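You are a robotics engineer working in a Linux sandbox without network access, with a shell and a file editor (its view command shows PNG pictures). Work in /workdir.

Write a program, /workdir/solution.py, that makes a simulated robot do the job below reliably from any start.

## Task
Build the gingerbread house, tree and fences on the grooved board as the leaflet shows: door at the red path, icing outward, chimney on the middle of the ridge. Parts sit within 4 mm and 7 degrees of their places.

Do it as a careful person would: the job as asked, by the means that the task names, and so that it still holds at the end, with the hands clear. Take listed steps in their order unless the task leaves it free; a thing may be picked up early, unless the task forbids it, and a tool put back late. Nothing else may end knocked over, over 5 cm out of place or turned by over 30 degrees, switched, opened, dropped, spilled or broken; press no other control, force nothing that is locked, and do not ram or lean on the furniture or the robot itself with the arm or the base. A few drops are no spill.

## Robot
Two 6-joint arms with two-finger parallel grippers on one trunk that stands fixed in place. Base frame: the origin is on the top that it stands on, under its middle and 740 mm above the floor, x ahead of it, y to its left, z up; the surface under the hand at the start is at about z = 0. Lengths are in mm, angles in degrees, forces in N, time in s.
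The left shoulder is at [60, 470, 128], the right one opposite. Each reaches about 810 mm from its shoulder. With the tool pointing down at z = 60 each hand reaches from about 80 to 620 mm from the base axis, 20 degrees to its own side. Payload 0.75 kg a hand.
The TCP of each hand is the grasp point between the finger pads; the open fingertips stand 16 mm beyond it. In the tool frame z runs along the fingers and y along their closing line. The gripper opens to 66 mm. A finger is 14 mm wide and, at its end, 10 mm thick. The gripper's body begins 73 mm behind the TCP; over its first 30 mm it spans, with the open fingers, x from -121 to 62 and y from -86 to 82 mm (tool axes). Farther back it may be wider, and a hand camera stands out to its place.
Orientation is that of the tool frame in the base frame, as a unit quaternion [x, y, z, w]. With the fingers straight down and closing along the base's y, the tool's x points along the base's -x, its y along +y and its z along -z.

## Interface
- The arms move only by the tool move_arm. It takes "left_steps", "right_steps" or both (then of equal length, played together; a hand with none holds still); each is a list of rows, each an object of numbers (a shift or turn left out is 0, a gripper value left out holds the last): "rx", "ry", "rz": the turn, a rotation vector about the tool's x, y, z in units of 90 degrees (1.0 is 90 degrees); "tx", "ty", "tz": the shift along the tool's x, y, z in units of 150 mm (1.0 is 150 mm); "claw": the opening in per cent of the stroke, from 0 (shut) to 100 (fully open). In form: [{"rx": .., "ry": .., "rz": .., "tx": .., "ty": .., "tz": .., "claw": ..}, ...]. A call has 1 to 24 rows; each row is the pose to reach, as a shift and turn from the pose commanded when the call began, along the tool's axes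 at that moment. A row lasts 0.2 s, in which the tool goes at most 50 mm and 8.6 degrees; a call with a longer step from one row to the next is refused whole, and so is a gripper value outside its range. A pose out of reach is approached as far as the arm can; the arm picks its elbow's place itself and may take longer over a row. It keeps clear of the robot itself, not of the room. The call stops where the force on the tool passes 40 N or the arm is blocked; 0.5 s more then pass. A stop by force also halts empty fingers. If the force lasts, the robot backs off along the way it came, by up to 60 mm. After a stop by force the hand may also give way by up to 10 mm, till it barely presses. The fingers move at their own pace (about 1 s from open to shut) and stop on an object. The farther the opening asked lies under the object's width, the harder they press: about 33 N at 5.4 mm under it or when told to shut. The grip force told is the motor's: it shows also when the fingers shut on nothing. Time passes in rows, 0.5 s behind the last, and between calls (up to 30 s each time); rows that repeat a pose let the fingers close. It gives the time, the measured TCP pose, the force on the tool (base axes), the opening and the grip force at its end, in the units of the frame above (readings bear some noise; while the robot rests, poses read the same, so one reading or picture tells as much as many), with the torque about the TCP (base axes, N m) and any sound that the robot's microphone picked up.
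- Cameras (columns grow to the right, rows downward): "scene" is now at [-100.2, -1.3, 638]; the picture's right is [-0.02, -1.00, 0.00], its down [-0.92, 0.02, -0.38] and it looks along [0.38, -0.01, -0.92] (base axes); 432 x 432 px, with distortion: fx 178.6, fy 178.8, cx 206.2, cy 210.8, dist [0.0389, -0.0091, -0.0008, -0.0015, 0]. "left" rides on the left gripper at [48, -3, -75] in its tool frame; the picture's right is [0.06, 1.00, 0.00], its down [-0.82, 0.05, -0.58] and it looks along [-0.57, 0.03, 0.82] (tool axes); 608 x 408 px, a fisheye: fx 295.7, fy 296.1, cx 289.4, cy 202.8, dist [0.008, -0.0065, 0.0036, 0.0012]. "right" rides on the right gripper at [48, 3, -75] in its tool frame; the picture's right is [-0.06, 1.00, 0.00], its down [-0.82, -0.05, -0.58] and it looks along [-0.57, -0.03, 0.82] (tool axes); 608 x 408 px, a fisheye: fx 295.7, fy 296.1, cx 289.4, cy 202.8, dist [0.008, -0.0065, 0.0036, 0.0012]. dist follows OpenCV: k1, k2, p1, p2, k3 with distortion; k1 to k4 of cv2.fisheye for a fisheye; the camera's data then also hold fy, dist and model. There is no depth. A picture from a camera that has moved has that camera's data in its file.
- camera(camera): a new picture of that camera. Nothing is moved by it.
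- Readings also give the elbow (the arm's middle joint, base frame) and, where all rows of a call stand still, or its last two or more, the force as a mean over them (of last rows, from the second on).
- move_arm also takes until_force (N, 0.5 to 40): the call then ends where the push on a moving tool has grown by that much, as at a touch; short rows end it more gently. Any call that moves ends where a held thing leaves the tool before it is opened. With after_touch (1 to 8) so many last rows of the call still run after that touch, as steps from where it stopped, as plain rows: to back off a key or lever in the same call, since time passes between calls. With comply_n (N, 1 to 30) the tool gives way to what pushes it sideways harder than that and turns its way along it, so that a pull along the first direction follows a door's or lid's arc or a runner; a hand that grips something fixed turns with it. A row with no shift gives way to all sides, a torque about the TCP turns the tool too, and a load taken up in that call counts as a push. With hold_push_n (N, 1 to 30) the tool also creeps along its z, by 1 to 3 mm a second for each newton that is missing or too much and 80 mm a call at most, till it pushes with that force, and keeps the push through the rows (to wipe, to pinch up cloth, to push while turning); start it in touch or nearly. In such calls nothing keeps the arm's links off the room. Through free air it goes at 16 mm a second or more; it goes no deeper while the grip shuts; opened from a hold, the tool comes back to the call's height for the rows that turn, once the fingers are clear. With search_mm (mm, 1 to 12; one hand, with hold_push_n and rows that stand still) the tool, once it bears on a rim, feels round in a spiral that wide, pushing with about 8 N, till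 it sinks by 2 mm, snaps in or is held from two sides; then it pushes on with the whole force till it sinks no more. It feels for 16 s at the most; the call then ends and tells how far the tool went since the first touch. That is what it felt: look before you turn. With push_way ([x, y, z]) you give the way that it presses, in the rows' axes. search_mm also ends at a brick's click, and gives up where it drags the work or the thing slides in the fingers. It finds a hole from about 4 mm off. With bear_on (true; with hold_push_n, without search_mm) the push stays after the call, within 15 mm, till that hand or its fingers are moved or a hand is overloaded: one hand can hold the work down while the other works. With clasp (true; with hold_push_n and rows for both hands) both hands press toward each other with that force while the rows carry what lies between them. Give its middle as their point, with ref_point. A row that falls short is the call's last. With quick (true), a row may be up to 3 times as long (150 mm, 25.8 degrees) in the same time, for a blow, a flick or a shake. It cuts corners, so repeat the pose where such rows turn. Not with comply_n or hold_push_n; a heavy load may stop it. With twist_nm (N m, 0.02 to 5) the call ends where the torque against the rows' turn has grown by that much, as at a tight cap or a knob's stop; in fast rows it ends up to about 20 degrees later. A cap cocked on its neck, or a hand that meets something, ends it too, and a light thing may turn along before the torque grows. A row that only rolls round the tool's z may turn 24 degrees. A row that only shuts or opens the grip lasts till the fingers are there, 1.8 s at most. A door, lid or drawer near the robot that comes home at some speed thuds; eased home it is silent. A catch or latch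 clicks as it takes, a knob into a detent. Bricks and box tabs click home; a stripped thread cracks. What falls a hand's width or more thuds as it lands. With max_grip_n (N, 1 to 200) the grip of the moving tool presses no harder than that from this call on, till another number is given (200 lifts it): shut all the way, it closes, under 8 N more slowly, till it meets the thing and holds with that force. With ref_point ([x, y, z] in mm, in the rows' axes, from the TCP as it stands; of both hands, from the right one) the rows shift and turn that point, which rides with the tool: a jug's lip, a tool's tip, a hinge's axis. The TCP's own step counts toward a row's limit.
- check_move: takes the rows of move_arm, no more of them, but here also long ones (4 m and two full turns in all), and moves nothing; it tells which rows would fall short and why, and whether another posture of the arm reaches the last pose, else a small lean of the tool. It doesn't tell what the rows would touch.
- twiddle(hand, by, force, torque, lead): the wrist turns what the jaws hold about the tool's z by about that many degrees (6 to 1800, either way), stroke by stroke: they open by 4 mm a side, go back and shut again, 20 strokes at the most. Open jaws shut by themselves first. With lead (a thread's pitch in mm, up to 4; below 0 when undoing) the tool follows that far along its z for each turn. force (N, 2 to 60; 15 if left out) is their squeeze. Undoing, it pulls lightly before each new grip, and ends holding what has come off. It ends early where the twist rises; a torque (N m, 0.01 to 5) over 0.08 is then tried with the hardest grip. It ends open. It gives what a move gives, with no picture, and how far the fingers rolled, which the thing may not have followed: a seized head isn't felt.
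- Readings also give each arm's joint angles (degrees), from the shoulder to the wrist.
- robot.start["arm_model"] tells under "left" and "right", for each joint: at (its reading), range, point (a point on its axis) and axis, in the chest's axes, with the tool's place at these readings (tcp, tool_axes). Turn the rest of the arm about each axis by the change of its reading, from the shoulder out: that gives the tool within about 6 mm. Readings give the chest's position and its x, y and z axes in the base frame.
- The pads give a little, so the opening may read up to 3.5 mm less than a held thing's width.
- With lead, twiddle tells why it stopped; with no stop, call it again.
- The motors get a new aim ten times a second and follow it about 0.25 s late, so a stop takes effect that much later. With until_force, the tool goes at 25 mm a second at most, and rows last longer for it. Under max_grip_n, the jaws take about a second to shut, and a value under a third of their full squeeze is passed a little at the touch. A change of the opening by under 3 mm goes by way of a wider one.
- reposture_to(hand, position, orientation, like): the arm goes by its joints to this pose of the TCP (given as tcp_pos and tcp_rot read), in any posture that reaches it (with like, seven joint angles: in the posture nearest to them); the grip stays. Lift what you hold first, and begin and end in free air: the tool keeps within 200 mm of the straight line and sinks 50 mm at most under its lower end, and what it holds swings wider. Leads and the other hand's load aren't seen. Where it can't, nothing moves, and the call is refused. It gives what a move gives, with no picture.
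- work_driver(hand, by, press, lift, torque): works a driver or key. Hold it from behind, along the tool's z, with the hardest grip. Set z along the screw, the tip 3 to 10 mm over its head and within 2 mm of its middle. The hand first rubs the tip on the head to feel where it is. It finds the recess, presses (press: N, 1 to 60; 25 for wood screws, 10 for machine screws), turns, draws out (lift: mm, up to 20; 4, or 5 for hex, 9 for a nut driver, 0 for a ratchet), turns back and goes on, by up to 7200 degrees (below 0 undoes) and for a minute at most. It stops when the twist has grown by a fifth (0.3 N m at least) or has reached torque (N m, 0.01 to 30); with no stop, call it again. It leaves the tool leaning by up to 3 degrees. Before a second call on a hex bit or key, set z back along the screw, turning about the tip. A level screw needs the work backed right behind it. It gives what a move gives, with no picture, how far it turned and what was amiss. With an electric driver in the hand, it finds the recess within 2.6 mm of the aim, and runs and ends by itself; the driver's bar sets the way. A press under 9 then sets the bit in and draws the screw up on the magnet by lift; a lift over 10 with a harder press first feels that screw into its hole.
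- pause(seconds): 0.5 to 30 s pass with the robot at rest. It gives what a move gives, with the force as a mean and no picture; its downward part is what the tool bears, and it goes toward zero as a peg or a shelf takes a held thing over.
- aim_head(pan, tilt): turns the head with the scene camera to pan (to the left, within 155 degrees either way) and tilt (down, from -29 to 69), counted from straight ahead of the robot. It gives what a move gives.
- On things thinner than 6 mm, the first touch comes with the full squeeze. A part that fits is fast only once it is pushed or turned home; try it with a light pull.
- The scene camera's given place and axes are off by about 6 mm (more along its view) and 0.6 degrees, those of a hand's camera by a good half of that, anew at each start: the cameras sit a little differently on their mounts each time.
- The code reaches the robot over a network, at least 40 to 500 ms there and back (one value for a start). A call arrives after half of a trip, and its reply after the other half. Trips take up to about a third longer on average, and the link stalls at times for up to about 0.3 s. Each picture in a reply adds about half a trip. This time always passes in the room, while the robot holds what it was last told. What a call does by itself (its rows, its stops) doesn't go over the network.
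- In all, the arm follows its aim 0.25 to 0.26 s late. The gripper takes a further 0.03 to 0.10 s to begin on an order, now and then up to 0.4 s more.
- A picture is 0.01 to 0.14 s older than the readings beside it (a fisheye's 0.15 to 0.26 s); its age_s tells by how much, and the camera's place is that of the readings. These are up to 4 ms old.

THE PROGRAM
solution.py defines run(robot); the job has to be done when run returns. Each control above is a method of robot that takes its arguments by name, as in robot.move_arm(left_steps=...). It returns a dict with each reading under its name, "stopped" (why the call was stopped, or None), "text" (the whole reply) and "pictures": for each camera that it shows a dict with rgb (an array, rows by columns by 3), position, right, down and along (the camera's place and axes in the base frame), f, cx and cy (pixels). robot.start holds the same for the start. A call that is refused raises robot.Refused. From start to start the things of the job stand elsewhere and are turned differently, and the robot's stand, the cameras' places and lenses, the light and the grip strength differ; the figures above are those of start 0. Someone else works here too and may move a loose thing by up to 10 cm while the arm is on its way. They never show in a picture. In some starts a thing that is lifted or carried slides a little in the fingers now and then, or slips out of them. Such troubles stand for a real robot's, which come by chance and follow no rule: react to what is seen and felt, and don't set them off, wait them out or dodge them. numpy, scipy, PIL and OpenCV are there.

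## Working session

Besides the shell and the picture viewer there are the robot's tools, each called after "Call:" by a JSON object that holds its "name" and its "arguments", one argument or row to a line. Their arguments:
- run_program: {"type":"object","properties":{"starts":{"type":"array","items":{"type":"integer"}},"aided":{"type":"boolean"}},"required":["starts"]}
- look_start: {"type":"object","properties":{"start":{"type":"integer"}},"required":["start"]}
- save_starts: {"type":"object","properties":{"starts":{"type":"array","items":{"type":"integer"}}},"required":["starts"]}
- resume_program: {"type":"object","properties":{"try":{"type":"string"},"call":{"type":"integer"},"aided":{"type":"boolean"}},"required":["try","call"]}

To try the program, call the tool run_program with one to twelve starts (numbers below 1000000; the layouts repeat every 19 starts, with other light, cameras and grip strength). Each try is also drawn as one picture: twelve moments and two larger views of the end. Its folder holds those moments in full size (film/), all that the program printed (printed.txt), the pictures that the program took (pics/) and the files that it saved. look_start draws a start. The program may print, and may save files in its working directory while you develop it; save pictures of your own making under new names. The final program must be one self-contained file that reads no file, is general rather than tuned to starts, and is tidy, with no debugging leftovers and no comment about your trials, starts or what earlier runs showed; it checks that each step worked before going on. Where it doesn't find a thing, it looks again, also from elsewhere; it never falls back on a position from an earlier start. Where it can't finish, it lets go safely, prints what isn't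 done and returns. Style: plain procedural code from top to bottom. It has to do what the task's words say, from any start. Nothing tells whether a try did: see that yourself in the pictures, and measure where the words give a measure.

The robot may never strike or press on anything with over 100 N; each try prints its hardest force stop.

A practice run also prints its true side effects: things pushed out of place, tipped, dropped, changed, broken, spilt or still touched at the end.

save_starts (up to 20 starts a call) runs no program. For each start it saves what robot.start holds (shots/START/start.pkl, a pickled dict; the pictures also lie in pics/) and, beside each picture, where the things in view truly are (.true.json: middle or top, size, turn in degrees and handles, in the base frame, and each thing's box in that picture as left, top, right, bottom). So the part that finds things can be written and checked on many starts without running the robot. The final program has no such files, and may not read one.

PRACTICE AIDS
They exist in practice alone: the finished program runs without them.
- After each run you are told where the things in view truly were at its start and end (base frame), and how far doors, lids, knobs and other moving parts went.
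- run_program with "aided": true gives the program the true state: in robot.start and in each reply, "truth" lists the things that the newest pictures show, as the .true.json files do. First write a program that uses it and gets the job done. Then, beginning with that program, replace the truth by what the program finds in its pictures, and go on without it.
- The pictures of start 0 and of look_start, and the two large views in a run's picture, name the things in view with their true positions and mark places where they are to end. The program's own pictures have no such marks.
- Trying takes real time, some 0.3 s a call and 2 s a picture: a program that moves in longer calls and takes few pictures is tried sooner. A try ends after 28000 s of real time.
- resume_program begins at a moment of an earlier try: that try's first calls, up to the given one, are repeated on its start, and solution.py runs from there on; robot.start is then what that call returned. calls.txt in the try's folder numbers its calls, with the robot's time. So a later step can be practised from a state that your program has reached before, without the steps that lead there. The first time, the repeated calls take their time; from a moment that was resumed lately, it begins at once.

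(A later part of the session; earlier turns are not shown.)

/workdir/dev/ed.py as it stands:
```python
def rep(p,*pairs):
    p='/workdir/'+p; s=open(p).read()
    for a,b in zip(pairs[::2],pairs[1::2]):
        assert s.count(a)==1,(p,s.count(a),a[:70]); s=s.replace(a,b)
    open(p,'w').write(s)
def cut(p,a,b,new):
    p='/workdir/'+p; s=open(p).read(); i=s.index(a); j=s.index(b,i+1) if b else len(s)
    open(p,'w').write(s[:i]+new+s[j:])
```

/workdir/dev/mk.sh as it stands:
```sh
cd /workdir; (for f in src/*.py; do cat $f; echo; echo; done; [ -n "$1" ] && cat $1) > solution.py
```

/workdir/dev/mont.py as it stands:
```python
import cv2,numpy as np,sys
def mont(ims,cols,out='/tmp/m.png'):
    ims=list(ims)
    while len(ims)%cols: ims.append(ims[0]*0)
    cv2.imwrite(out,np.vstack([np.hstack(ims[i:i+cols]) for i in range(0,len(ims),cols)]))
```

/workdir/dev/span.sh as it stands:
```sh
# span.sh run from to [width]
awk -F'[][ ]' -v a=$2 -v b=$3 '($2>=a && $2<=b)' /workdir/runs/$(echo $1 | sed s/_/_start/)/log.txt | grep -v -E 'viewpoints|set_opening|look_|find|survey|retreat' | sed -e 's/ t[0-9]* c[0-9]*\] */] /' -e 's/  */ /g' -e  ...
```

```bash
cd /workdir; cut -c1-230 runs/021_start45/log.txt | head -120
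```

```text
[290 t0 c0]   misplacement door gable 0.7 mm 0.6 deg [ 0.4  0.2 -0.2  0.6  0.1 -0. ]
[290 t0 c0]   misplacement window gable 1.3 mm 0.9 deg [-0.8 -0.1 -0.5 -0.9  0.1  0.2]
[290 t0 c0]   misplacement first wall 1.1 mm 1.7 deg [-0.2 -0.  -0.4 -0.2 -1.7 -0. ]
[290 t0 c1]   plan_carry second wall -> left cost 2.4 goal tcp [-0.   0.  43.4] z [ 0.  0. -1.]
[290 t0 c1] pick left second wall
[292 t733 c1]   set_opening left -> 26.0 reads 25.8
[295 t741 c1]   fit#1 OK x1 l sewa 95/96 wara 86/86 | wall rack spot[-0.7  0.6  1.1  0.  -0.2 -0.1] second wall[ 0.2 -0.  -0.1  0.1  0.  -0.1]
[297 t743 c1]   fit#2 OK x1 l sewa 84/92 wara 47/47 | wall rack spot[-0.3  0.8  0.6  0.1 -0.3 -0. ] second wall[ 0.   0.  -0.1 -0.1 -0.   0. ]
[299 t746 c1]       step [  0  34   0 -17  36  -5] went [ -2  32   7 -31  33 -30] strain [ -4  46  11  -3  27 -16] q [ 53  -4 131   3  54 155]
[299 t746 c1]       err [-0.3  1.3 -0.8 -0.3  1.3 -0.8] -> [-0.2 -0.6 -0.  -0.3 -0.4 -0. ]
[299 t746 c1]     settle 0.7 in 1
[300 t748 c1]   set_opening left -> 0.0 reads 6.2
[301 t750 c1]   plan_carry second wall -> left cost 1.9 goal tcp [-0.3 -0.  43.4] z [-0. -0. -1.]
[301 t750 c1] place left second wall
[302 t754 c5]   viewpoints right board -> []
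[302 t754 c9]   viewpoints right board -> [(1.76, 8.5), (1.75, 9.8)]
[304 t768 c9]   set_opening right -> 66.0 reads 65.9
[304 t768 c9]   watch_place left second wall -> 2
[306 t768 c10]   fit#3 OK x1 l+r sewa 75/77 bo 253/264 doga 169/176 wiga 85/92 fiwa 118/144 | board spot[-0.8  0.1 -0.4  0.   0.2  0.3] right[-0.  -1.4  0.6 -0.5  0.  -0. ] grip[ 1.7  0.2 -0.5 -0.1 -0.6  0.1]
[309 t771 c10]   fit#4 OK x1 l+r sewa 108/110 bo 210/220 doga 116/128 wiga 102/112 fiwa 91/113 | board spot[-0.3 -0.6 -0.8 -0.   0.2  0.1] right[ 1.4 -0.5  0.3  0.   0.  -0.1] grip[-0.4  0.2 -0.6 -0.3  0.7 -0.3]
[310 t773 c10]     settle 0.9 in 1
[312 t773 c11]   fit#5 OK x1 l+r sewa 90/95 bo 207/215 doga 93/95 wiga 87/93 fiwa 90/109 | board spot[ 0.   0.1 -0.9 -0.   0.2  0. ] right[ 0.2 -0.2  0.3 -0.   0.   0. ] grip[-0.2  0.1 -0.  -0.2  0.2 -0.1]
[313 t775 c11]       step [  0   0   0 -16 -15   0] went [  0 -11  48   0 -72 -10] strain [ -5 -43 -70 -41  32   3] q [68 44 39  3 97 69]
[313 t775 c11]       err [ 0.9 -0.4  0.1  0.9 -0.3 -0.2] -> [0.4 1.1 0.6 0.4 1.  0.5]
[314 t776 c11]       step [  0   0   0 -17  19   0] went [  2  -7   6 -49   5   0] strain [ -7 -36 -28  -8  47   3] q [68 44 39  3 96 69]
[314 t776 c11]       err [0.4 1.1 0.6 0.4 1.  0.5] -> [-1.2 -0.   0.3 -1.2 -0.   0.6]
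[315 t777 c11]       step [ 0  0  0 27  0  0] went [-1 -4 -7  0  5  0] strain [ -6 -32 -15  44  12   3] q [68 44 39  2 96 69]
[315 t777 c11]       err [-1.2 -0.   0.3 -1.2 -0.   0.6] -> [-1.3 -0.1 -0.  -1.3 -0.   0.2]
[316 t779 c11]       step [ 0  0  0 29  0  0] went [-1  0 -8 40 22  0] strain [ -5 -32  -7  33 -11   3] q [68 44 39  2 96 69]
[316 t779 c11]       err [-1.3 -0.1 -0.  -1.3 -0.   0.2] -> [ 0.4 -0.1 -0.1  0.4 -0.2 -0.1]
[316 t779 c11]     settle 0.5 in 4
[317 t780 c11]       step [ 0 73  0  0  0  0] went [ -2  68  -2  19 -11   0] strain [-3 88 -5 -7  1  3] q [68 44 39  3 96 69]
[318 t781 c11]       step [ 0 71  0  0  0  0] went [ -1  61  33  -1 -27   0] strain [ -1  98 -39  -7  27   3] q [68 45 39  3 96 69]
[318 t781 c11]   sink left second wall -> True [ 0.8 -0.  -8.4 -0.5 -0.5 -0. ] rocks 0
[319 t782 c11]     settle 0.9 in 1
[321 t782 c11]   fit#6 OK x1 l+r sewa 88/89 bo 167/175 doga 64/67 wiga 74/77 fiwa 81/101 | board spot[ 0.2  0.2 -0.5 -0.1  0.2  0.1] right[ 0.2 -0.  -0.1 -0.  -0.  -0.1] grip[ 0.   0.2  0.4 -1.6 -0.3  0.2]
[322 t784 c12]       step [  0   0 -31  20   0   0] went [  2  -5 -62  21  24  10] strain [  4 -53   0  16 -24  -2] q [68 44 46  3 90 69]
[322 t784 c12]       err [-0.5 -1.1  0.9 -0.5 -1.3  1.1] -> [ 0.1  0.3 -0.8  0.1  0.3 -0.6]
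[323 t786 c12]       step [ 0 15  0  0  0  0] went [  0   4   4   0 -22   0] strain [ 5 94 -3 12  5 -2] q [68 43 46  3 90 69]
[323 t786 c12]       err [ 0.1  0.3 -0.8  0.1  0.3 -0.6] -> [-0.2  1.  -0.5 -0.2  1.  -0.4]
[324 t787 c12]       step [ 0  0  0  0 25  0] went [  0   3  19   0 -13   0] strain [  5  55 -22  12  63  -2] q [68 43 46  3 90 69]
[324 t787 c12]       err [-0.2  1.  -0.5 -0.2  1.  -0.4] -> [-0.2  0.9  0.  -0.2  0.9  0.2]
[325 t788 c12]       step [ 0  0  0  0 23  0] went [ 2 -2 11 -9 63  0] strain [  3  57 -33  21  22  -2] q [68 44 46  3 90 69]
[325 t788 c12]       err [-0.2  0.9  0.  -0.2  0.9  0.2] -> [ 0.7 -1.9  0.3  0.7 -2.   0.3]
[326 t789 c12]       step [  0   0   0   0 -49   0] went [  0   3  19   0 -93   0] strain [  3  54 -41  12  21  -2] q [68 44 46  3 91 69]
[326 t789 c12]       err [ 0.7 -1.9  0.3  0.7 -2.   0.3] -> [-0.5  1.1  0.8 -0.5  1.   1. ]
[327 t790 c12]       step [  0 -21   0   0  28   0] went [ -2  -2 -80   9  82   0] strain [   5 -101   58    3  -30   -2] q [68 44 46  3 90 69]
[327 t790 c12]       err [-0.5  1.1  0.8 -0.5  1.   1. ] -> [-0.   0.6 -1.2 -0.   0.5 -1. ]
[328 t791 c12]       step [ 0 24  0  0  0  0] went [ -3   5  35  -1 -42   0] strain [  7 101 -13   3  25  -2] q [68 44 45  3 90 69]
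[328 t791 c12]       err [-0.   0.6 -1.2 -0.   0.5 -1. ] -> [-0.5  1.  -0.1 -0.5  1.   0.1]
[328 t791 c12]     settle 1.1 in 7
[329 t792 c12]       step [ 0 73  0  0  0  0] went [  2  28  25   0 -19  10] strain [  5 146 -38   3  36 -12] q [68 44 46  3 90 69]
[330 t794 c12]       step [ 0 73  0  0  0  0] went [ -8  96 -12   1  20   0] strain [ 12 109 -10   2  -3  -8] q [68 44 46  3 90 69]
[330 t794 c12]   sink left second wall -> True [-0.5 -0.5 -7.1 -1.9 -0.1  0.1] rocks 0
[331 t795 c12]       step [  0   0   0  21 -24   0] went [ 0  1 -1  0 -1  0] strain [  6  57  -9  38 -47  -8] q [68 45 46  3 90 69]
[331 t795 c12]       err [-0.5 -1.4 -0.4 -0.5 -1.3 -0.6] -> [-0.5 -1.4 -0.4 -0.5 -1.2 -0.6]
[331 t795 c12]     settle 1.5 in 1
[333 t795 c12]   fit#7 OK x1 l+r sewa 80/88 bo 142/147 doga 63/64 wiga 71/79 fiwa 75/84 | board spot[ 0.4 -0.3 -0.5  0.1  0.3  0.2] right[ 0.4 -0.9 -0.4 -0.1 -0.1 -0.1] grip[-0.1  0.1  0.2 -0.7 -0.2  0.2]
[334 t797 c12]       step [  0   0   0  32 -61  28] went [-12   5 -20  39 -27  40] strain [ 18  52  11  31 -82  -1] q [68 45 46  3 90 69]
[334 t797 c12]       err [-0.4 -2.7 -0.3 -0.4 -3.3 -0.3] -> [-0.5 -1.2 -0.4 -0.5 -1.  -0.7]
[335 t798 c12]       step [  0   0   0  20 -18   0] went [ -9   1  -1  20 -11  20] strain [ 15  52  12  30 -81 -21] q [68 45 46  3 90 70]
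[335 t798 c12]       err [-0.5 -1.2 -0.4 -0.5 -1.  -0.7] -> [-0.7 -1.  -0.4 -0.7 -0.2 -0.7]
[336 t799 c12]       step [  0   0   0  20   0 -27] went [-3  2  1  9  0  0] strain [  9  50  11  41 -17 -48] q [68 45 46  4 90 70]
[336 t799 c12]       err [-0.7 -1.  -0.4 -0.7 -0.2 -0.7] -> [-0.6 -0.9 -0.2 -0.6 -0.2 -0.7]
[337 t800 c12]       step [  0   0   0  18   0 -29] went [ -8   0   3  41   3 -20] strain [ 14  50   8  18 -20 -56] q [68 45 46  4 90 70]
[337 t800 c12]       err [-0.6 -0.9 -0.2 -0.6 -0.2 -0.7] -> [ 0.3 -0.7 -0.1  0.4 -0.2 -0.8]
[338 t802 c12]       step [  0   0   0   0   0 -18] went [  0   8 -23  10  18 -20] strain [  7  42  31   2 -35 -54] q [68 45 46  4 90 70]
[338 t802 c12]       err [ 0.3 -0.7 -0.1  0.4 -0.2 -0.8] -> [ 0.6 -0.3 -0.2  0.7 -0.2 -1. ]
[339 t803 c12]       step [  0   0   0 -13   0   0] went [  0   1  -1 -30  -2   0] strain [  6  41  23   0 -15  -8] q [68 45 45  4 90 70]
[339 t803 c12]       err [ 0.6 -0.3 -0.2  0.7 -0.2 -1. ] -> [-0.6 -0.7 -0.3 -0.5 -0.6 -0.9]
[340 t804 c12]       step [ 0  0  0 17  0  0] went [ -6   1  20  12 -11   0] strain [12 40  2 22 -4 -8] q [68 45 45  4 90 70]
[340 t804 c12]       err [-0.6 -0.7 -0.3 -0.5 -0.6 -0.9] -> [-0.6 -1.   0.3 -0.5 -0.8 -0.4]
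[341 t805 c12]       step [ 0  0  0 18  0  0] went [ 0 -1  4  0 -5  0] strain [ 7 41 -2 40  1 -8] q [68 45 46  4 90 70]
[341 t805 c12]       err [-0.6 -1.   0.3 -0.5 -0.8 -0.4] -> [-0.6 -0.9  0.3 -0.6 -0.7 -0.4]
[342 t806 c12]       step [ 0  0  0 19  0  0] went [-2  1 -8 49 31  0] strain [  8  40   6  10 -31  -8] q [68 45 46  4 90 70]
[342 t806 c12]       err [-0.6 -0.9  0.3 -0.6 -0.7 -0.4] -> [ 1.5 -1.2  0.4  1.6 -1.1 -0.7]
[342 t806 c12]     settle 2.0 in 9
[343 t807 c12]       step [ 0 73  0  0  0  0] went [-10  47  26   0 -12 -10] strain [ 16 109 -20  10  -4   2] q [67 45 46  4 90 70]
[344 t808 c12]       step [ 0 73  0  0  0  0] went [  0  61  59  10 -42 -30] strain [  7 122 -79   0  37  32] q [67 45 46  4 90 70]
[344 t808 c12]   sink left second wall -> True [ 1.7 -3.3 -9.  -3.  -1.8 -0. ] rocks 0
[352 t826 c13]   sink left second wall -> False [-0.7 -0.2  5.5  0.4  0.   0.1] rocks 3
[354 t826 c13]   fit#8 OK x1 l+r sewa 51/52 bo 129/135 doga 52/53 wiga 57/72 fiwa 71/75 | board spot[-0.1 -0.9  0.4  0.1  0.2  0.1] right[ 0.1 -0.  -0.7 -0.1  0.1  0. ] grip[ 0.3  0.1  0.  -0.9  0.7  0.2]
[354 t826 c13]   misplacement second wall 4.8 mm 0.9 deg [-1.  -1.8  4.3 -0.6 -0.7 -0.2]
[357 t830 c14]   fit#9 OK x1 l+r sewa 93/106 bo 215/225 doga 116/131 wiga 85/92 fiwa 79/85 | board spot[-0.4  0.5 -0.6  0.1  0.1 -0.3] right[0.3 0.7 1.3 0.2 0.  0.3] grip[-0.  -0.2 -0.8  0.7  0.4  0.2]
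[359 t834 c14]       step [  0 -18   0  46   0   0] went [ 4 -4 -6 11 21 20] strain [  2 -96 -16  52  -4 -12] q [68 41 45  3 91 70]
[359 t834 c14]       err [-1.9 -0.6  0.8 -1.9 -0.6  0.8] -> [-0.8 -1.   0.6 -0.8 -0.8  0.4]
[359 t834 c14]     settle 1.4 in 2
[361 t834 c14]   fit#10 OK x1 l+r sewa 78/82 bo 208/218 doga 96/107 wiga 70/73 fiwa 104/114 | board spot[-0.5  0.2 -0.3  0.1  0.1 -0. ] right[-0.2  0.6 -0.  -0.   0.1  0.1] grip[ 0.1 -0.2  0.1  0.2  0.3  0.2]
[362 t836 c14]       step [  0 -15   0  31   0   0] went [  2 -29  -7  31 -12   0] strain [  0 -82  -9  52   9  -8] q [68 41 45  3 91 70]
[362 t836 c14]       err [-1.2 -0.5  0.8 -1.2 -0.6  0.5] -> [-0.1  0.8 -0.6 -0.   0.6 -1. ]
[363 t837 c14]       step [ 0  0 23  0  0  0] went [ -4  -1  54  -2 -21   0] strain [  4 -56   1  14  30  -8] q [68 41 45  3 91 70]
[363 t837 c14]       err [-0.1  0.8 -0.6 -0.   0.6 -1. ] -> [-0.1 -0.3  0.7 -0.1 -0.4  0.2]
[363 t837 c14]     settle 0.8 in 2
[364 t838 c14]       step [ 0 73  0  0  0  0] went [  2  31  71  11 -39   0] strain [  1 123 -70   1  56  -8] q [68 41 46  3 91 70]
[365 t839 c14]       step [ 0 54  0  0  0  0] went [ -2  75  18   0 -20   0] strain [  3 102 -40   2  37  -8] q [68 41 46  3 90 70]
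[365 t839 c14]   sink left second wall -> True [  0.8  -1.6 -10.5  -0.2  -1.   -0. ] rocks 0
[366 t841 c14]     settle 1.1 in 1
[368 t841 c15]   fit#11 OK x1 l+r sewa 89/90 bo 166/174 doga 68/69 wiga 71/71 fiwa 76/84 | board spot[ 0.6 -0.4 -0.5  0.2  0.2  0.1] right[ 0.3 -0.9 -0.4 -0.1 -0.1 -0.1] grip[-0.2  0.2  0.4 -0.3 -0.  -0.3]
[369 t842 c15]       step [  0   0 -30  17   0 -37] went [  2  -8 -41  21   4 -40] strain [  4 -49 -21  14 -21  -8] q [68 41 51  2 86 71]
[369 t842 c15]       err [-0.3 -1.7  0.8 -0.3 -0.8  0.8] -> [ 0.2  0.3 -0.5  0.2  0.4 -0.6]
[369 t842 c15]     settle 0.7 in 1
[370 t844 c15]       step [ 0 73  0  0  0  0] went [ -4  52  -4  -2  -6 -10] strain [  9 102 -16  14 -12   2] q [68 41 50  3 86 70]
[371 t845 c15]       step [ 0 73  0  0  0  0] went [-6  8 -6  1 10  0] strain [ 12 168 -10  11 -21   2] q [68 42 50  3 86 70]
[373 t849 c15]       step [ 0 70  0  0  0  0] went [ -3  89  28  -1 -22  10] strain [ 10 105  -6   2   5  -2] q [68 42 50  3 86 69]
[373 t849 c15]   sink left second wall -> True [ -2.4  -1.5 -10.8  -1.   -0.5  -0.3] rocks 1
[374 t850 c15]       step [  0 -27   0  65 -22  32] went [ -8  -2 -60  51  21  50] strain [  14 -108   54   31  -68   -7] q [68 43 50  3 86 70]
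[374 t850 c15]       err [-2.3 -1.6  1.5 -2.3 -2.2  0.9] -> [-1.5 -0.3  0.1 -1.4  0.  -0.8]
[375 t851 c15]       step [  0   0   0  32   0 -11] went [ -2 -16  22  29  20   0] strain [  8 -41   0  34 -37 -22] q [68 43 49  3 86 70]
[375 t851 c15]       err [-1.5 -0.3  0.1 -1.4  0.  -0.8] -> [ 0.1 -1.5  0.   0.2 -1.2 -1.1]
[376 t852 c15]       step [  0   0   0   0 -30   0] went [ -8  -5   6  11 -21 -10] strain [ 15 -37  -6   1 -45   2] q [68 43 49  4 86 70]
[376 t852 c15]       err [ 0.1 -1.5  0.   0.2 -1.2 -1.1] -> [-0.5 -1.  -0.  -0.4 -0.7 -1.2]
[376 t852 c15]     settle 1.4 in 3
[378 t852 c15]   fit#12 OK x1 l+r sewa 63/65 bo 143/147 doga 65/67 wiga 65/68 fiwa 85/89 | board spot[ 0.1 -0.4  0.2  0.2  0.2  0. ] right[ 0.2  0.3 -0.3  0.1 -0.  -0.1] grip[-0.2  0.1  0.1  0.1  0.6  0. ]
[379 t854 c15]       step [  0   0   0   0 -29   0] went [ -3  -4  -5 -11 -28 -10] strain [  9 -33  -1  12 -46  12] q [68 43 50  4 86 70]
[379 t854 c15]       err [ 0.3 -1.2  0.7  0.4 -1.2 -0.9] -> [-1.  -0.2  0.3 -0.9 -0.3 -1.1]
[380 t856 c15]       step [ 0  0  0 21  0  0] went [ 0 -1 -2  0 -1  0] strain [  7 -32   1  38 -16   8] q [68 43 50  4 86 70]
[380 t856 c15]       err [-1.  -0.2  0.3 -0.9 -0.3 -1.1] -> [-1.  -0.1  0.2 -1.  -0.2 -1.2]
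[381 t857 c15]       step [ 0  0  0 22  0  0] went [-14   1  21  42  -9   0] strain [ 21 -33 -21  19  -7   8] q [68 43 49  4 86 70]
[381 t857 c15]       err [-1.  -0.1  0.2 -1.  -0.2 -1.2] -> [-0.5 -0.5  0.9 -0.4 -0.3 -0.8]
[382 t858 c16]       step [ 0  0  0 13  0  0] went [-2 -3  2  9 -6  0] strain [  8 -30 -23  22  -1   8] q [67 43 50  4 86 70]
```

```bash
cd /workdir; cut -c1-200 runs/021_start45/log.txt | tail -32; ls runs/021_start45 | head -50; ls runs/021_start45/film
```

```text
[382 t858 c16]       err [-0.5 -0.5  0.9 -0.4 -0.3 -0.8] -> [-0.4 -0.2  0.9 -0.3 -0.1 -0.9]
[383 t859 c16]       step [0 0 0 0 0 1] went [ 0 -1 -5  0  6  0] strain [  6 -29 -17  12  -7  12] q [67 43 50  4 86 70]
[383 t859 c16]       err [-0.4 -0.2  0.9 -0.3 -0.1 -0.9] -> [-0.3 -0.3  0.8 -0.2 -0.1 -1. ]
[384 t860 c16]       step [0 0 0 0 0 1] went [ 1 -4  0  0 -3  0] strain [  5 -25 -18  12  -4  12] q [67 43 50  4 86 70]
[384 t860 c16]       err [-0.3 -0.3  0.8 -0.2 -0.1 -1. ] -> [-0.3 -0.1  0.6 -0.2 -0.  -1.2]
[385 t861 c16]       step [0 0 0 0 0 0] went [ 0  2 -7  0  2  0] strain [  5 -27 -11  12  -6  12] q [67 43 50  4 86 70]
[385 t861 c16]       err [-0.3 -0.1  0.6 -0.2 -0.  -1.2] -> [-0.3  0.   0.5 -0.2  0.1 -1.3]
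[386 t862 c16]       step [0 0 0 0 0 0] went [ 0 -2 -2  0  0  0] strain [  5 -25 -10  11  -6 -12] q [67 43 50  4 86 70]
[386 t862 c16]       err [-0.3  0.   0.5 -0.2  0.1 -1.3] -> [-0.3  0.1  0.4 -0.2  0.2 -1.4]
[387 t864 c16]       step [ 0  0  0  0  0 -1] went [ 0 -3 -2  0 -1  0] strain [  5 -22  -7  11  -5 -12] q [67 43 50  4 86 70]
[387 t864 c16]       err [-0.3  0.1  0.4 -0.2  0.2 -1.4] -> [-0.4  0.2  0.2 -0.3  0.3 -1.6]
[387 t864 c16]     settle 1.6 in 9
[388 t865 c16]       step [ 0 73  0  0  0  0] went [-11  56   8 -10  10   0] strain [ 16  99 -15  22 -15  -8] q [67 43 50  4 86 70]
[389 t866 c16]       step [ 0 73  0  0  0  0] went [  0  51  11   0  -9 -30] strain [  6 122 -26  12  -6  22] q [67 43 50  4 86 70]
[389 t866 c16]   sink left second wall -> True [-1.2 -1.5 -4.3 -0.9 -2.4  0.2] rocks 0
[397 t883 c16]   sink left second wall -> False [-2.3 -0.6 15.   0.3  0.2  0. ] rocks 3
[399 t883 c16]   fit#13 OK x1 l+r sewa 57/64 bo 130/137 doga 64/66 wiga 64/75 fiwa 87/89 | board spot[ 0.3 -0.4  0.   0.2  0.2  0.2] right[-0.2 -0.4 -0.7 -0.1  0.  -0.1] grip[ 0.4  0.  -0.2 -0.3  1.1 
[399 t883 c16]   misplacement second wall 15.5 mm 1.0 deg [-1.5 -1.2 15.4 -0.  -1.  -0.3]
[402 t888 c22]   fit#14 FAIL x14 l+r sewa 34/90 bo 144/209 doga 4/133 wiga 3/43 fiwa 0/117 | board spot[-0.5  0.3 -0.6  0.2  0.  -0.3] right[ 0.2 -0.1  1.2 -0.   0.1  0.3] grip[ 3.3  0.  -1.1 -0.2 -1.
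[402 t888 c22] TROUBLE in place left second wall : the pictures don't show the second wall where it should be
[402 t888 c22] PRINT the pictures don't show the second wall where it should be best_fit < best_fit < observe < insert < <genexpr> < place < carry_on < carry_on < build_in < build_in < persist
[402 t888 c22] PRINT giving up after 1 attempts persist < run
[402 t888 c22] give_up 
[402 t888 c22] retreat right
[403 t894 c22] retreat left
[409 t913 c23] let_go left second wall
[411 t915 c23]   set_opening left -> 26.0 reads 26.4
[413 t920 c23]   misplacement door gable 0.4 mm 0.3 deg [ 0.1 -0.  -0.1 -0.1  0.3 -0.1]
[413 t920 c23]   misplacement window gable 0.6 mm 0.2 deg [-0.4 -0.2 -0.6  0.   0.1  0.1]
[413 t920 c23]   misplacement first wall 1.1 mm 1.7 deg [-0.2 -0.  -0.4 -0.2 -1.7 -0. ]
[413 t920 c23] PRINT Not done: second wall, first roof, second roof, chimney, lower tree, upper tree, first fence, second fence
[413 t920 c23] END [ 1.2  0.6 -0.9 -3.3 -0.7  0.9] [-1.1 -0.  -0.3  2.5 -0.2  0.5]
calls.txt
film
film.png
fit001.pkl
fit002.pkl
fit003.pkl
fit004.pkl
fit005.pkl
fit006.pkl
fit007.pkl
fit008.pkl
fit009.pkl
fit010.pkl
fit011.pkl
fit012.pkl
fit013.pkl
fit014.pkl
log.txt
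pics
printed.txt
solution.py
state0290.pkl
state0301.pkl
truths.pkl
00_0s.png
01_49s.png
02_101s.png
03_142s.png
04_181s.png
05_247s.png
06_338s.png
07_425s.png
08_524s.png
09_653s.png
10_807s.png
11_920s.png
```

```bash
cd /workdir; cat dev/see.py
```

```text
# see.py cols scale run:fit[:index[:before]] ...
exec(open('/workdir/dev/lib.py').read())
ims=[]
for a in sys.argv[3:]:
    a=a.split(':'); r=glob.glob('/workdir/runs/'+a[0].replace('_','_start'))[0]
    l=show_fit(r,int(a[1]),s=float(sys.argv[2]),allpts=True,which='before' if len(a)>3 else 'after')
    l=[l[int(a[2])]] if len(a)>2 and a[2] else l
    for i in l: cv2.putText(i,':'.join(a),(5,20),0,.6,(0,255,255),2)
    ims+=l
mont(ims,int(sys.argv[1]))
```

```bash
cd /workdir; rm -f /tmp/m.png; python3 dev/see.py 2 1.2 021_45:8 021_45:13 021_45:14 && echo ok
```

```text
Traceback (most recent call last):
  File "/workdir/dev/see.py", line 6, in <module>
    l=show_fit(r,int(a[1]),s=float(sys.argv[2]),allpts=True,which='before' if len(a)>3 else 'after')
  File "<string>", line 40, in show_fit
  File "<string>", line 37, in load_fit
  File "<string>", line 44, in picfile
IndexError: list index out of range
```

View /tmp/m.png

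```text
The path /tmp/m.png does not exist. Please provide a valid path.
```

```bash
cd /workdir; sed -n 25,60p dev/lib.py; ls runs/021_start45/pics | head -40; tail -5 runs/021_start45/calls.txt | cut -c1-200; cat dev/resume.py
```

```text
    return json.load(open(f'/workdir/shots/{s%19}/pics/000_scene.true.json'))['things']
def tpose(t,z=None):
    return shift(t['centre'][0],t['centre'][1],t['foot_top_z'][1] if z is None else z)@turn(z=t['yaw'])
def tget(tr,n): return [t for t in tr if n in t['name']]
def heavy(nodes): return {k:{**n,'shape':MODELS.get(n['shape'])} for k,n in nodes.items()}
def load_state(f):
    d=pickle.load(open(f,'rb')); WORLD.clear(); WORLD.update(heavy(d['world'])); import os
    for h in HANDS: ARMS[h]=dict(d['arms'][h],lens=loadpic(f'/workdir/shots/0/pics/000_{h}.png'))
    return d
def load_fit(run,n):
    d=pickle.load(open(f'{run}/fit{n:03d}.pkl','rb')); views={}
    for k,c in d['calls'].items():
        h=k.split()[0]; p=loadpic(picfile(run,c)); v=make_view(p,d['tints'][h]); v['range']=cv2.imdecode(d['ranges'][k],-1).astype('f4') if 'ranges' in d else (FAR*(1-np.unpackbits(d['hidden'][k]).reshape(v['range'].shape))).astype('f4'); views[k]=v
    d.update(views=views,before=heavy(d['before']),after=heavy(d['after'])); return d
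def show_fit(run,n,s=1.5,which='after',**k):
    d=load_fit(run,n); return [overlay(d[which],c,v,d['tracked'],s=s,**k) for c,v in d['views'].items()]
def picfile(run,c):
    cams=[int(l.split()[0]) for l in open(run+'/calls.txt') if l.split()[-1]=='camera' and l[0].isdigit()]
    fs=sorted((f for f in glob.glob(run+'/pics/*.png') if not f.split('/')[-1].startswith('000')),key=lambda f:int(f.split('/')[-1].split('_')[0]))
    return fs[cams.index(c)]
def crop(r,n,i,name,w=110,s=4,size=500,which='after',N=None,**k):
    d=load_fit(r,n); c,v=list(d['views'].items())[i]; N=N or d[which]
    u=project(v['pic'],apply(inv(placed_at(N,c))@placed_at(N,name),N[name]['shape']['box'].mean(0)))
    im=overlay(N,c,v,d['tracked'],s=s,**k); H,W=im.shape[:2]; x,y=int(np.clip(W-u[0]*s,0,W)),int(np.clip(H-u[1]*s,0,H))
    im=cv2.copyMakeBorder(im,w*s,w*s,w*s,w*s,0); return cv2.resize(im[y:y+2*w*s,x:x+2*w*s],(size,size),interpolation=cv2.INTER_AREA)
def load_view(f):
    d=pickle.load(open(f,'rb')); p=dict(d['pic'],rgb=cv2.imdecode(d['png'],-1)); v=make_view(p,d['tint']); v['range']=cv2.imdecode(d['rng'],-1).astype('f4')
    WORLD.clear(); WORLD.update(heavy(d['world'])); return {d['eye']:v},d
328_right.json
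328_right.png
329_scene.json
329_scene.png
330_left.json
330_left.png
331_right.json
331_right.png
336_left.json
336_left.png
338_left.json
338_left.png
347_left.json
347_left.png
348_right.json
348_right.png
350_left.json
350_left.png
351_right.json
351_right.png
353_left.json
353_left.png
354_right.json
354_right.png
362_left.json
362_left.png
363_right.json
363_right.png
374_left.json
374_left.png
375_right.json
375_right.png
396_left.json
396_left.png
397_right.json
397_right.png
399_left.json
399_left.png
400_right.json
400_right.png
410 913.8 s move_arm
411 914.9 s move_arm
412 917.3 s move_arm
413 920.2 s move_arm
414 920.3 s camera
# usage: python3 dev/resume.py runs/013_start22 58 [extra.py]  -> solution.py that goes on from that state
import sys,os,base64,zlib
os.system('sh /workdir/dev/mk.sh dev/hooks.py')
run,call=sys.argv[1],sys.argv[2]
f=f'{run}/state{int(call):04d}.pkl' if call!='end' else f'{run}/state_end.pkl'
blob=base64.b64encode(zlib.compress(open(f,'rb').read())).decode()
s=open('/workdir/solution.py').read()+f'''
import base64 as _b64, zlib as _zlib
_D = _pickle.loads(_zlib.decompress(_b64.b64decode("{blob}")))
_S['calls'] = _D['calls']
def set_up(robot):
    WORLD.update({{k: {{**n, 'shape': MODELS.get(n['shape'])}} for k, n in _D['world'].items()}})
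    SCENE.update(robot=robot, tint=colour_cast(robot.camera(camera='scene')['pictures']['scene']))
    for h in HANDS: ARMS[h] = dict(_D['arms'][h], robot=robot, lens=robot.camera(camera=h)['pictures'][h])
def get_bearings(_): pass
'''
if len(sys.argv)>3: s+=open(sys.argv[3]).read()
open('/workdir/solution.py','w').write(s)
```

```bash
cd /workdir; python3 - <<'E'
exec(open('dev/ed.py').read())
rep('dev/lib.py',"return fs[cams.index(c)]","return fs[cams[-len(fs):].index(c)]")
E
rm -f /tmp/m.png; python3 dev/see.py 2 1.2 021_45:8 021_45:13 021_45:14 && echo ok
```

```text
ok
```

View /tmp/m.png

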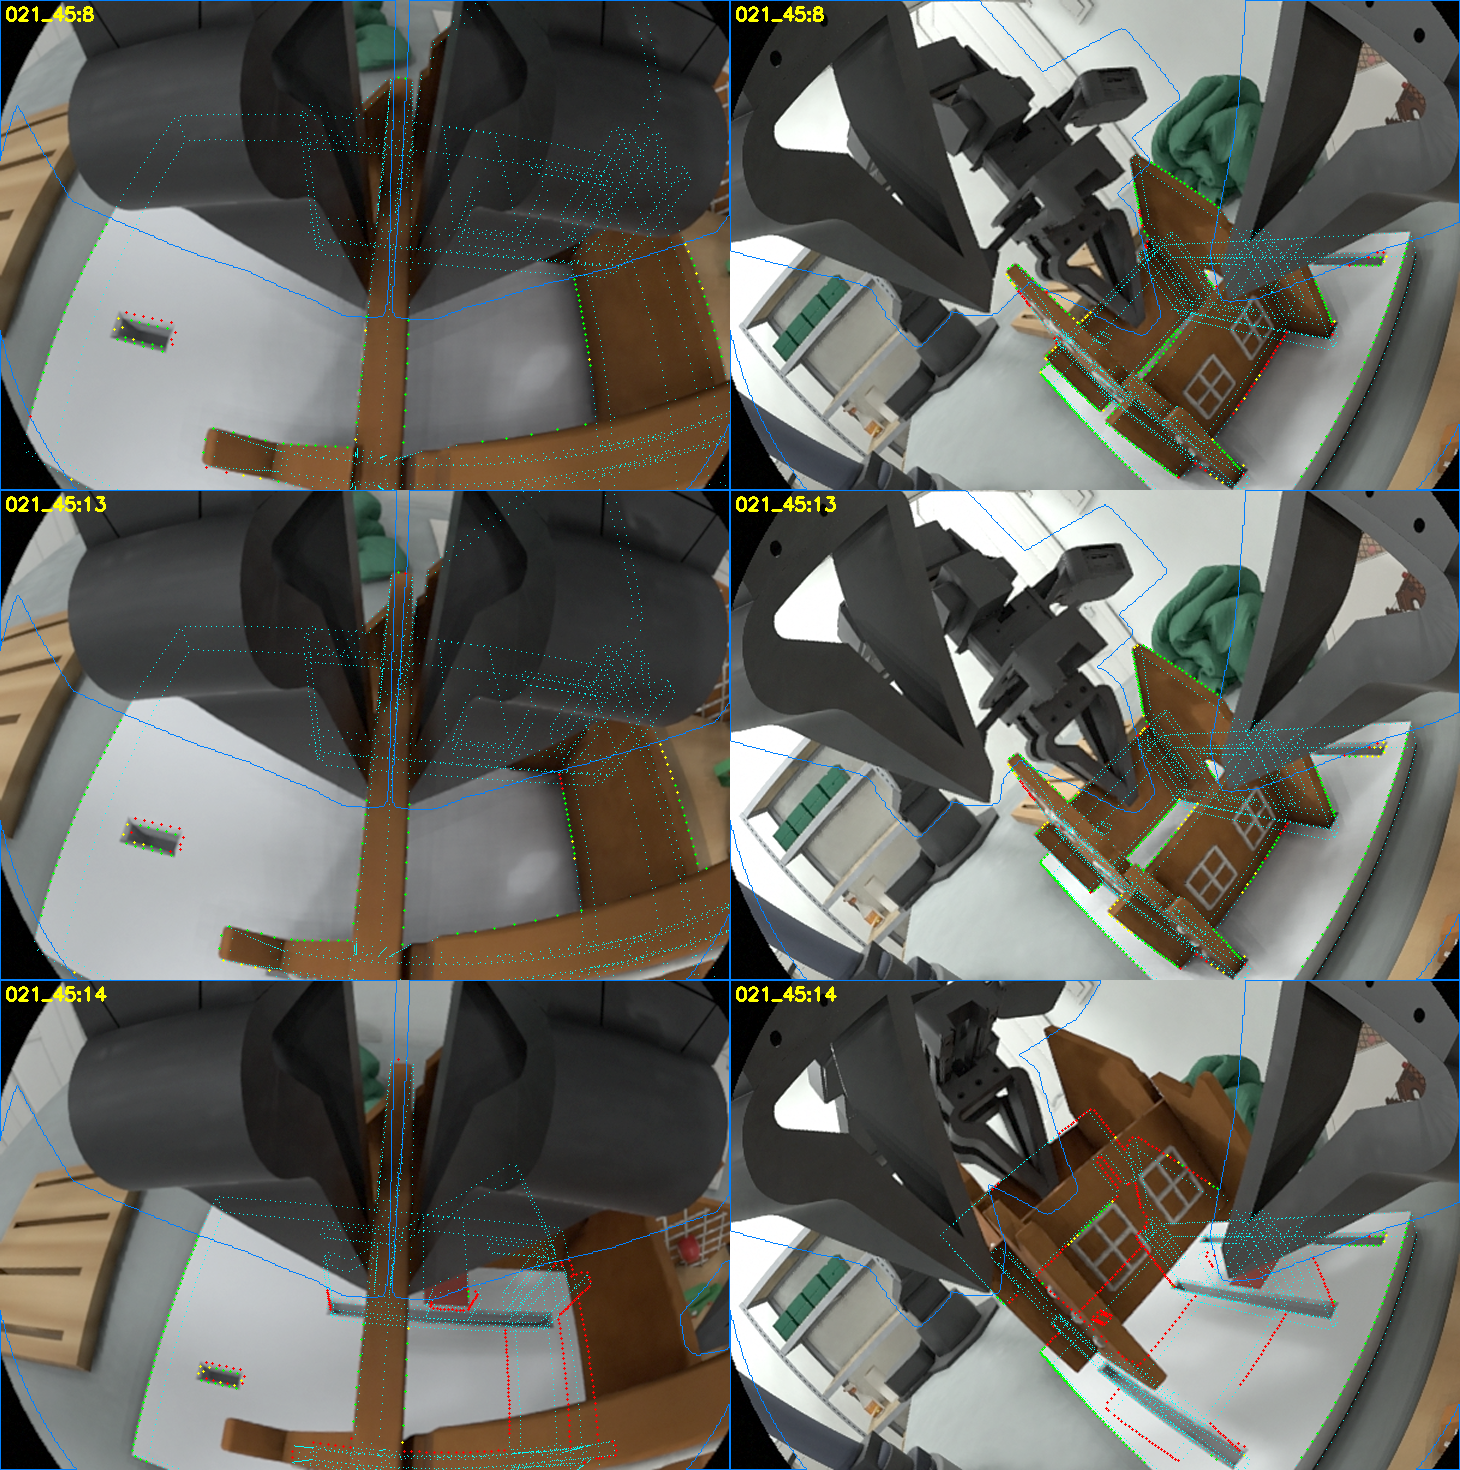

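```bash
cd /workdir; sh dev/span.sh 017_45 300 420 170 | head -60
```

```text
[301] watch_place left second wall -> 2
[303] fit#55 OK x1 l+r sewa 76/79 bo 255/262 doga 172/185 wiga 80/84 fiwa 121/145 |   grip[ 1.5 0.2 -0.3 -0.2 -0.5 0.1]
[306] fit#56 OK x1 l+r sewa 104/108 bo 224/229 doga 120/131 wiga 99/104 fiwa 94/112 |   grip[-0.6 0. -0.4 -0. 0.5 -0. ]
[308] settle 0.9 in 2
[310] fit#57 OK x1 l+r sewa 76/82 bo 210/221 doga 88/89 wiga 69/72 fiwa 90/107 |   grip[ 0.2 0.2 -0.3 -0.5 0.2 -0.2]
[314] settle 0.7 in 4
[316] sink left second wall -> True [ 0.8 -1.5 -9.6 -1.1 -0.7 -0.2] rocks 0
[317] settle 1.5 in 1
[319] fit#58 OK x1 l+r sewa 89/93 bo 169/176 doga 66/67 wiga 35/36 fiwa 88/98 |   grip[-0. 0.2 0.5 -1.4 -0.2 0.2]
[328] settle 2.4 in 9
[330] fit#59 OK x1 l+r sewa 69/72 bo 171/180 doga 66/69 wiga 31/33 fiwa 96/104 |   grip[-0.8 0.1 0.2 -0.6 0.2 0.2]
[339] settle 5.5 in 9
[341] sink left second wall -> True [ -4. -3.6 -12.7 -1.5 -1. 0. ] rocks 0
[350] settle 4.4 in 9
[352] fit#60 OK x1 l+r sewa 80/84 bo 135/148 doga 64/64 wiga 29/31 fiwa 86/90 |   grip[ 0.8 0.2 -0.3 -0.7 -0.3 0.2]
[361] settle 5.2 in 9
[366] sink left second wall -> False [-5.2 -2.4 -0.9 -1. -0.4 -0.7] rocks 2
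[375] settle 5.6 in 9
[377] fit#61 OK x1 l+r sewa 79/81 bo 130/145 doga 63/64 wiga 31/36 fiwa 90/111 |   grip[ 0.7 0. 0.1 -0.7 -0.9 0.2]
[386] settle 7.1 in 9
[392] sink left second wall -> False [-6.3 -3.6 -1.7 -0.9 0.8 -1.3] rocks 2
[401] settle 8.2 in 9
[403] fit#62 OK x1 l+r sewa 59/66 bo 134/145 doga 58/65 wiga 27/39 fiwa 63/105 |   grip[-0.5 -0. 0.4 -0.1 -0.8 0. ]
[412] settle 10.3 in 9
[414] fit#63 OK x14 l+r sewa 60/64 bo 108/143 doga 61/61 wiga 32/50 fiwa 58/117 |   grip[ 0.9 -0. -0.1 0.3 -0.5 0. ]
```

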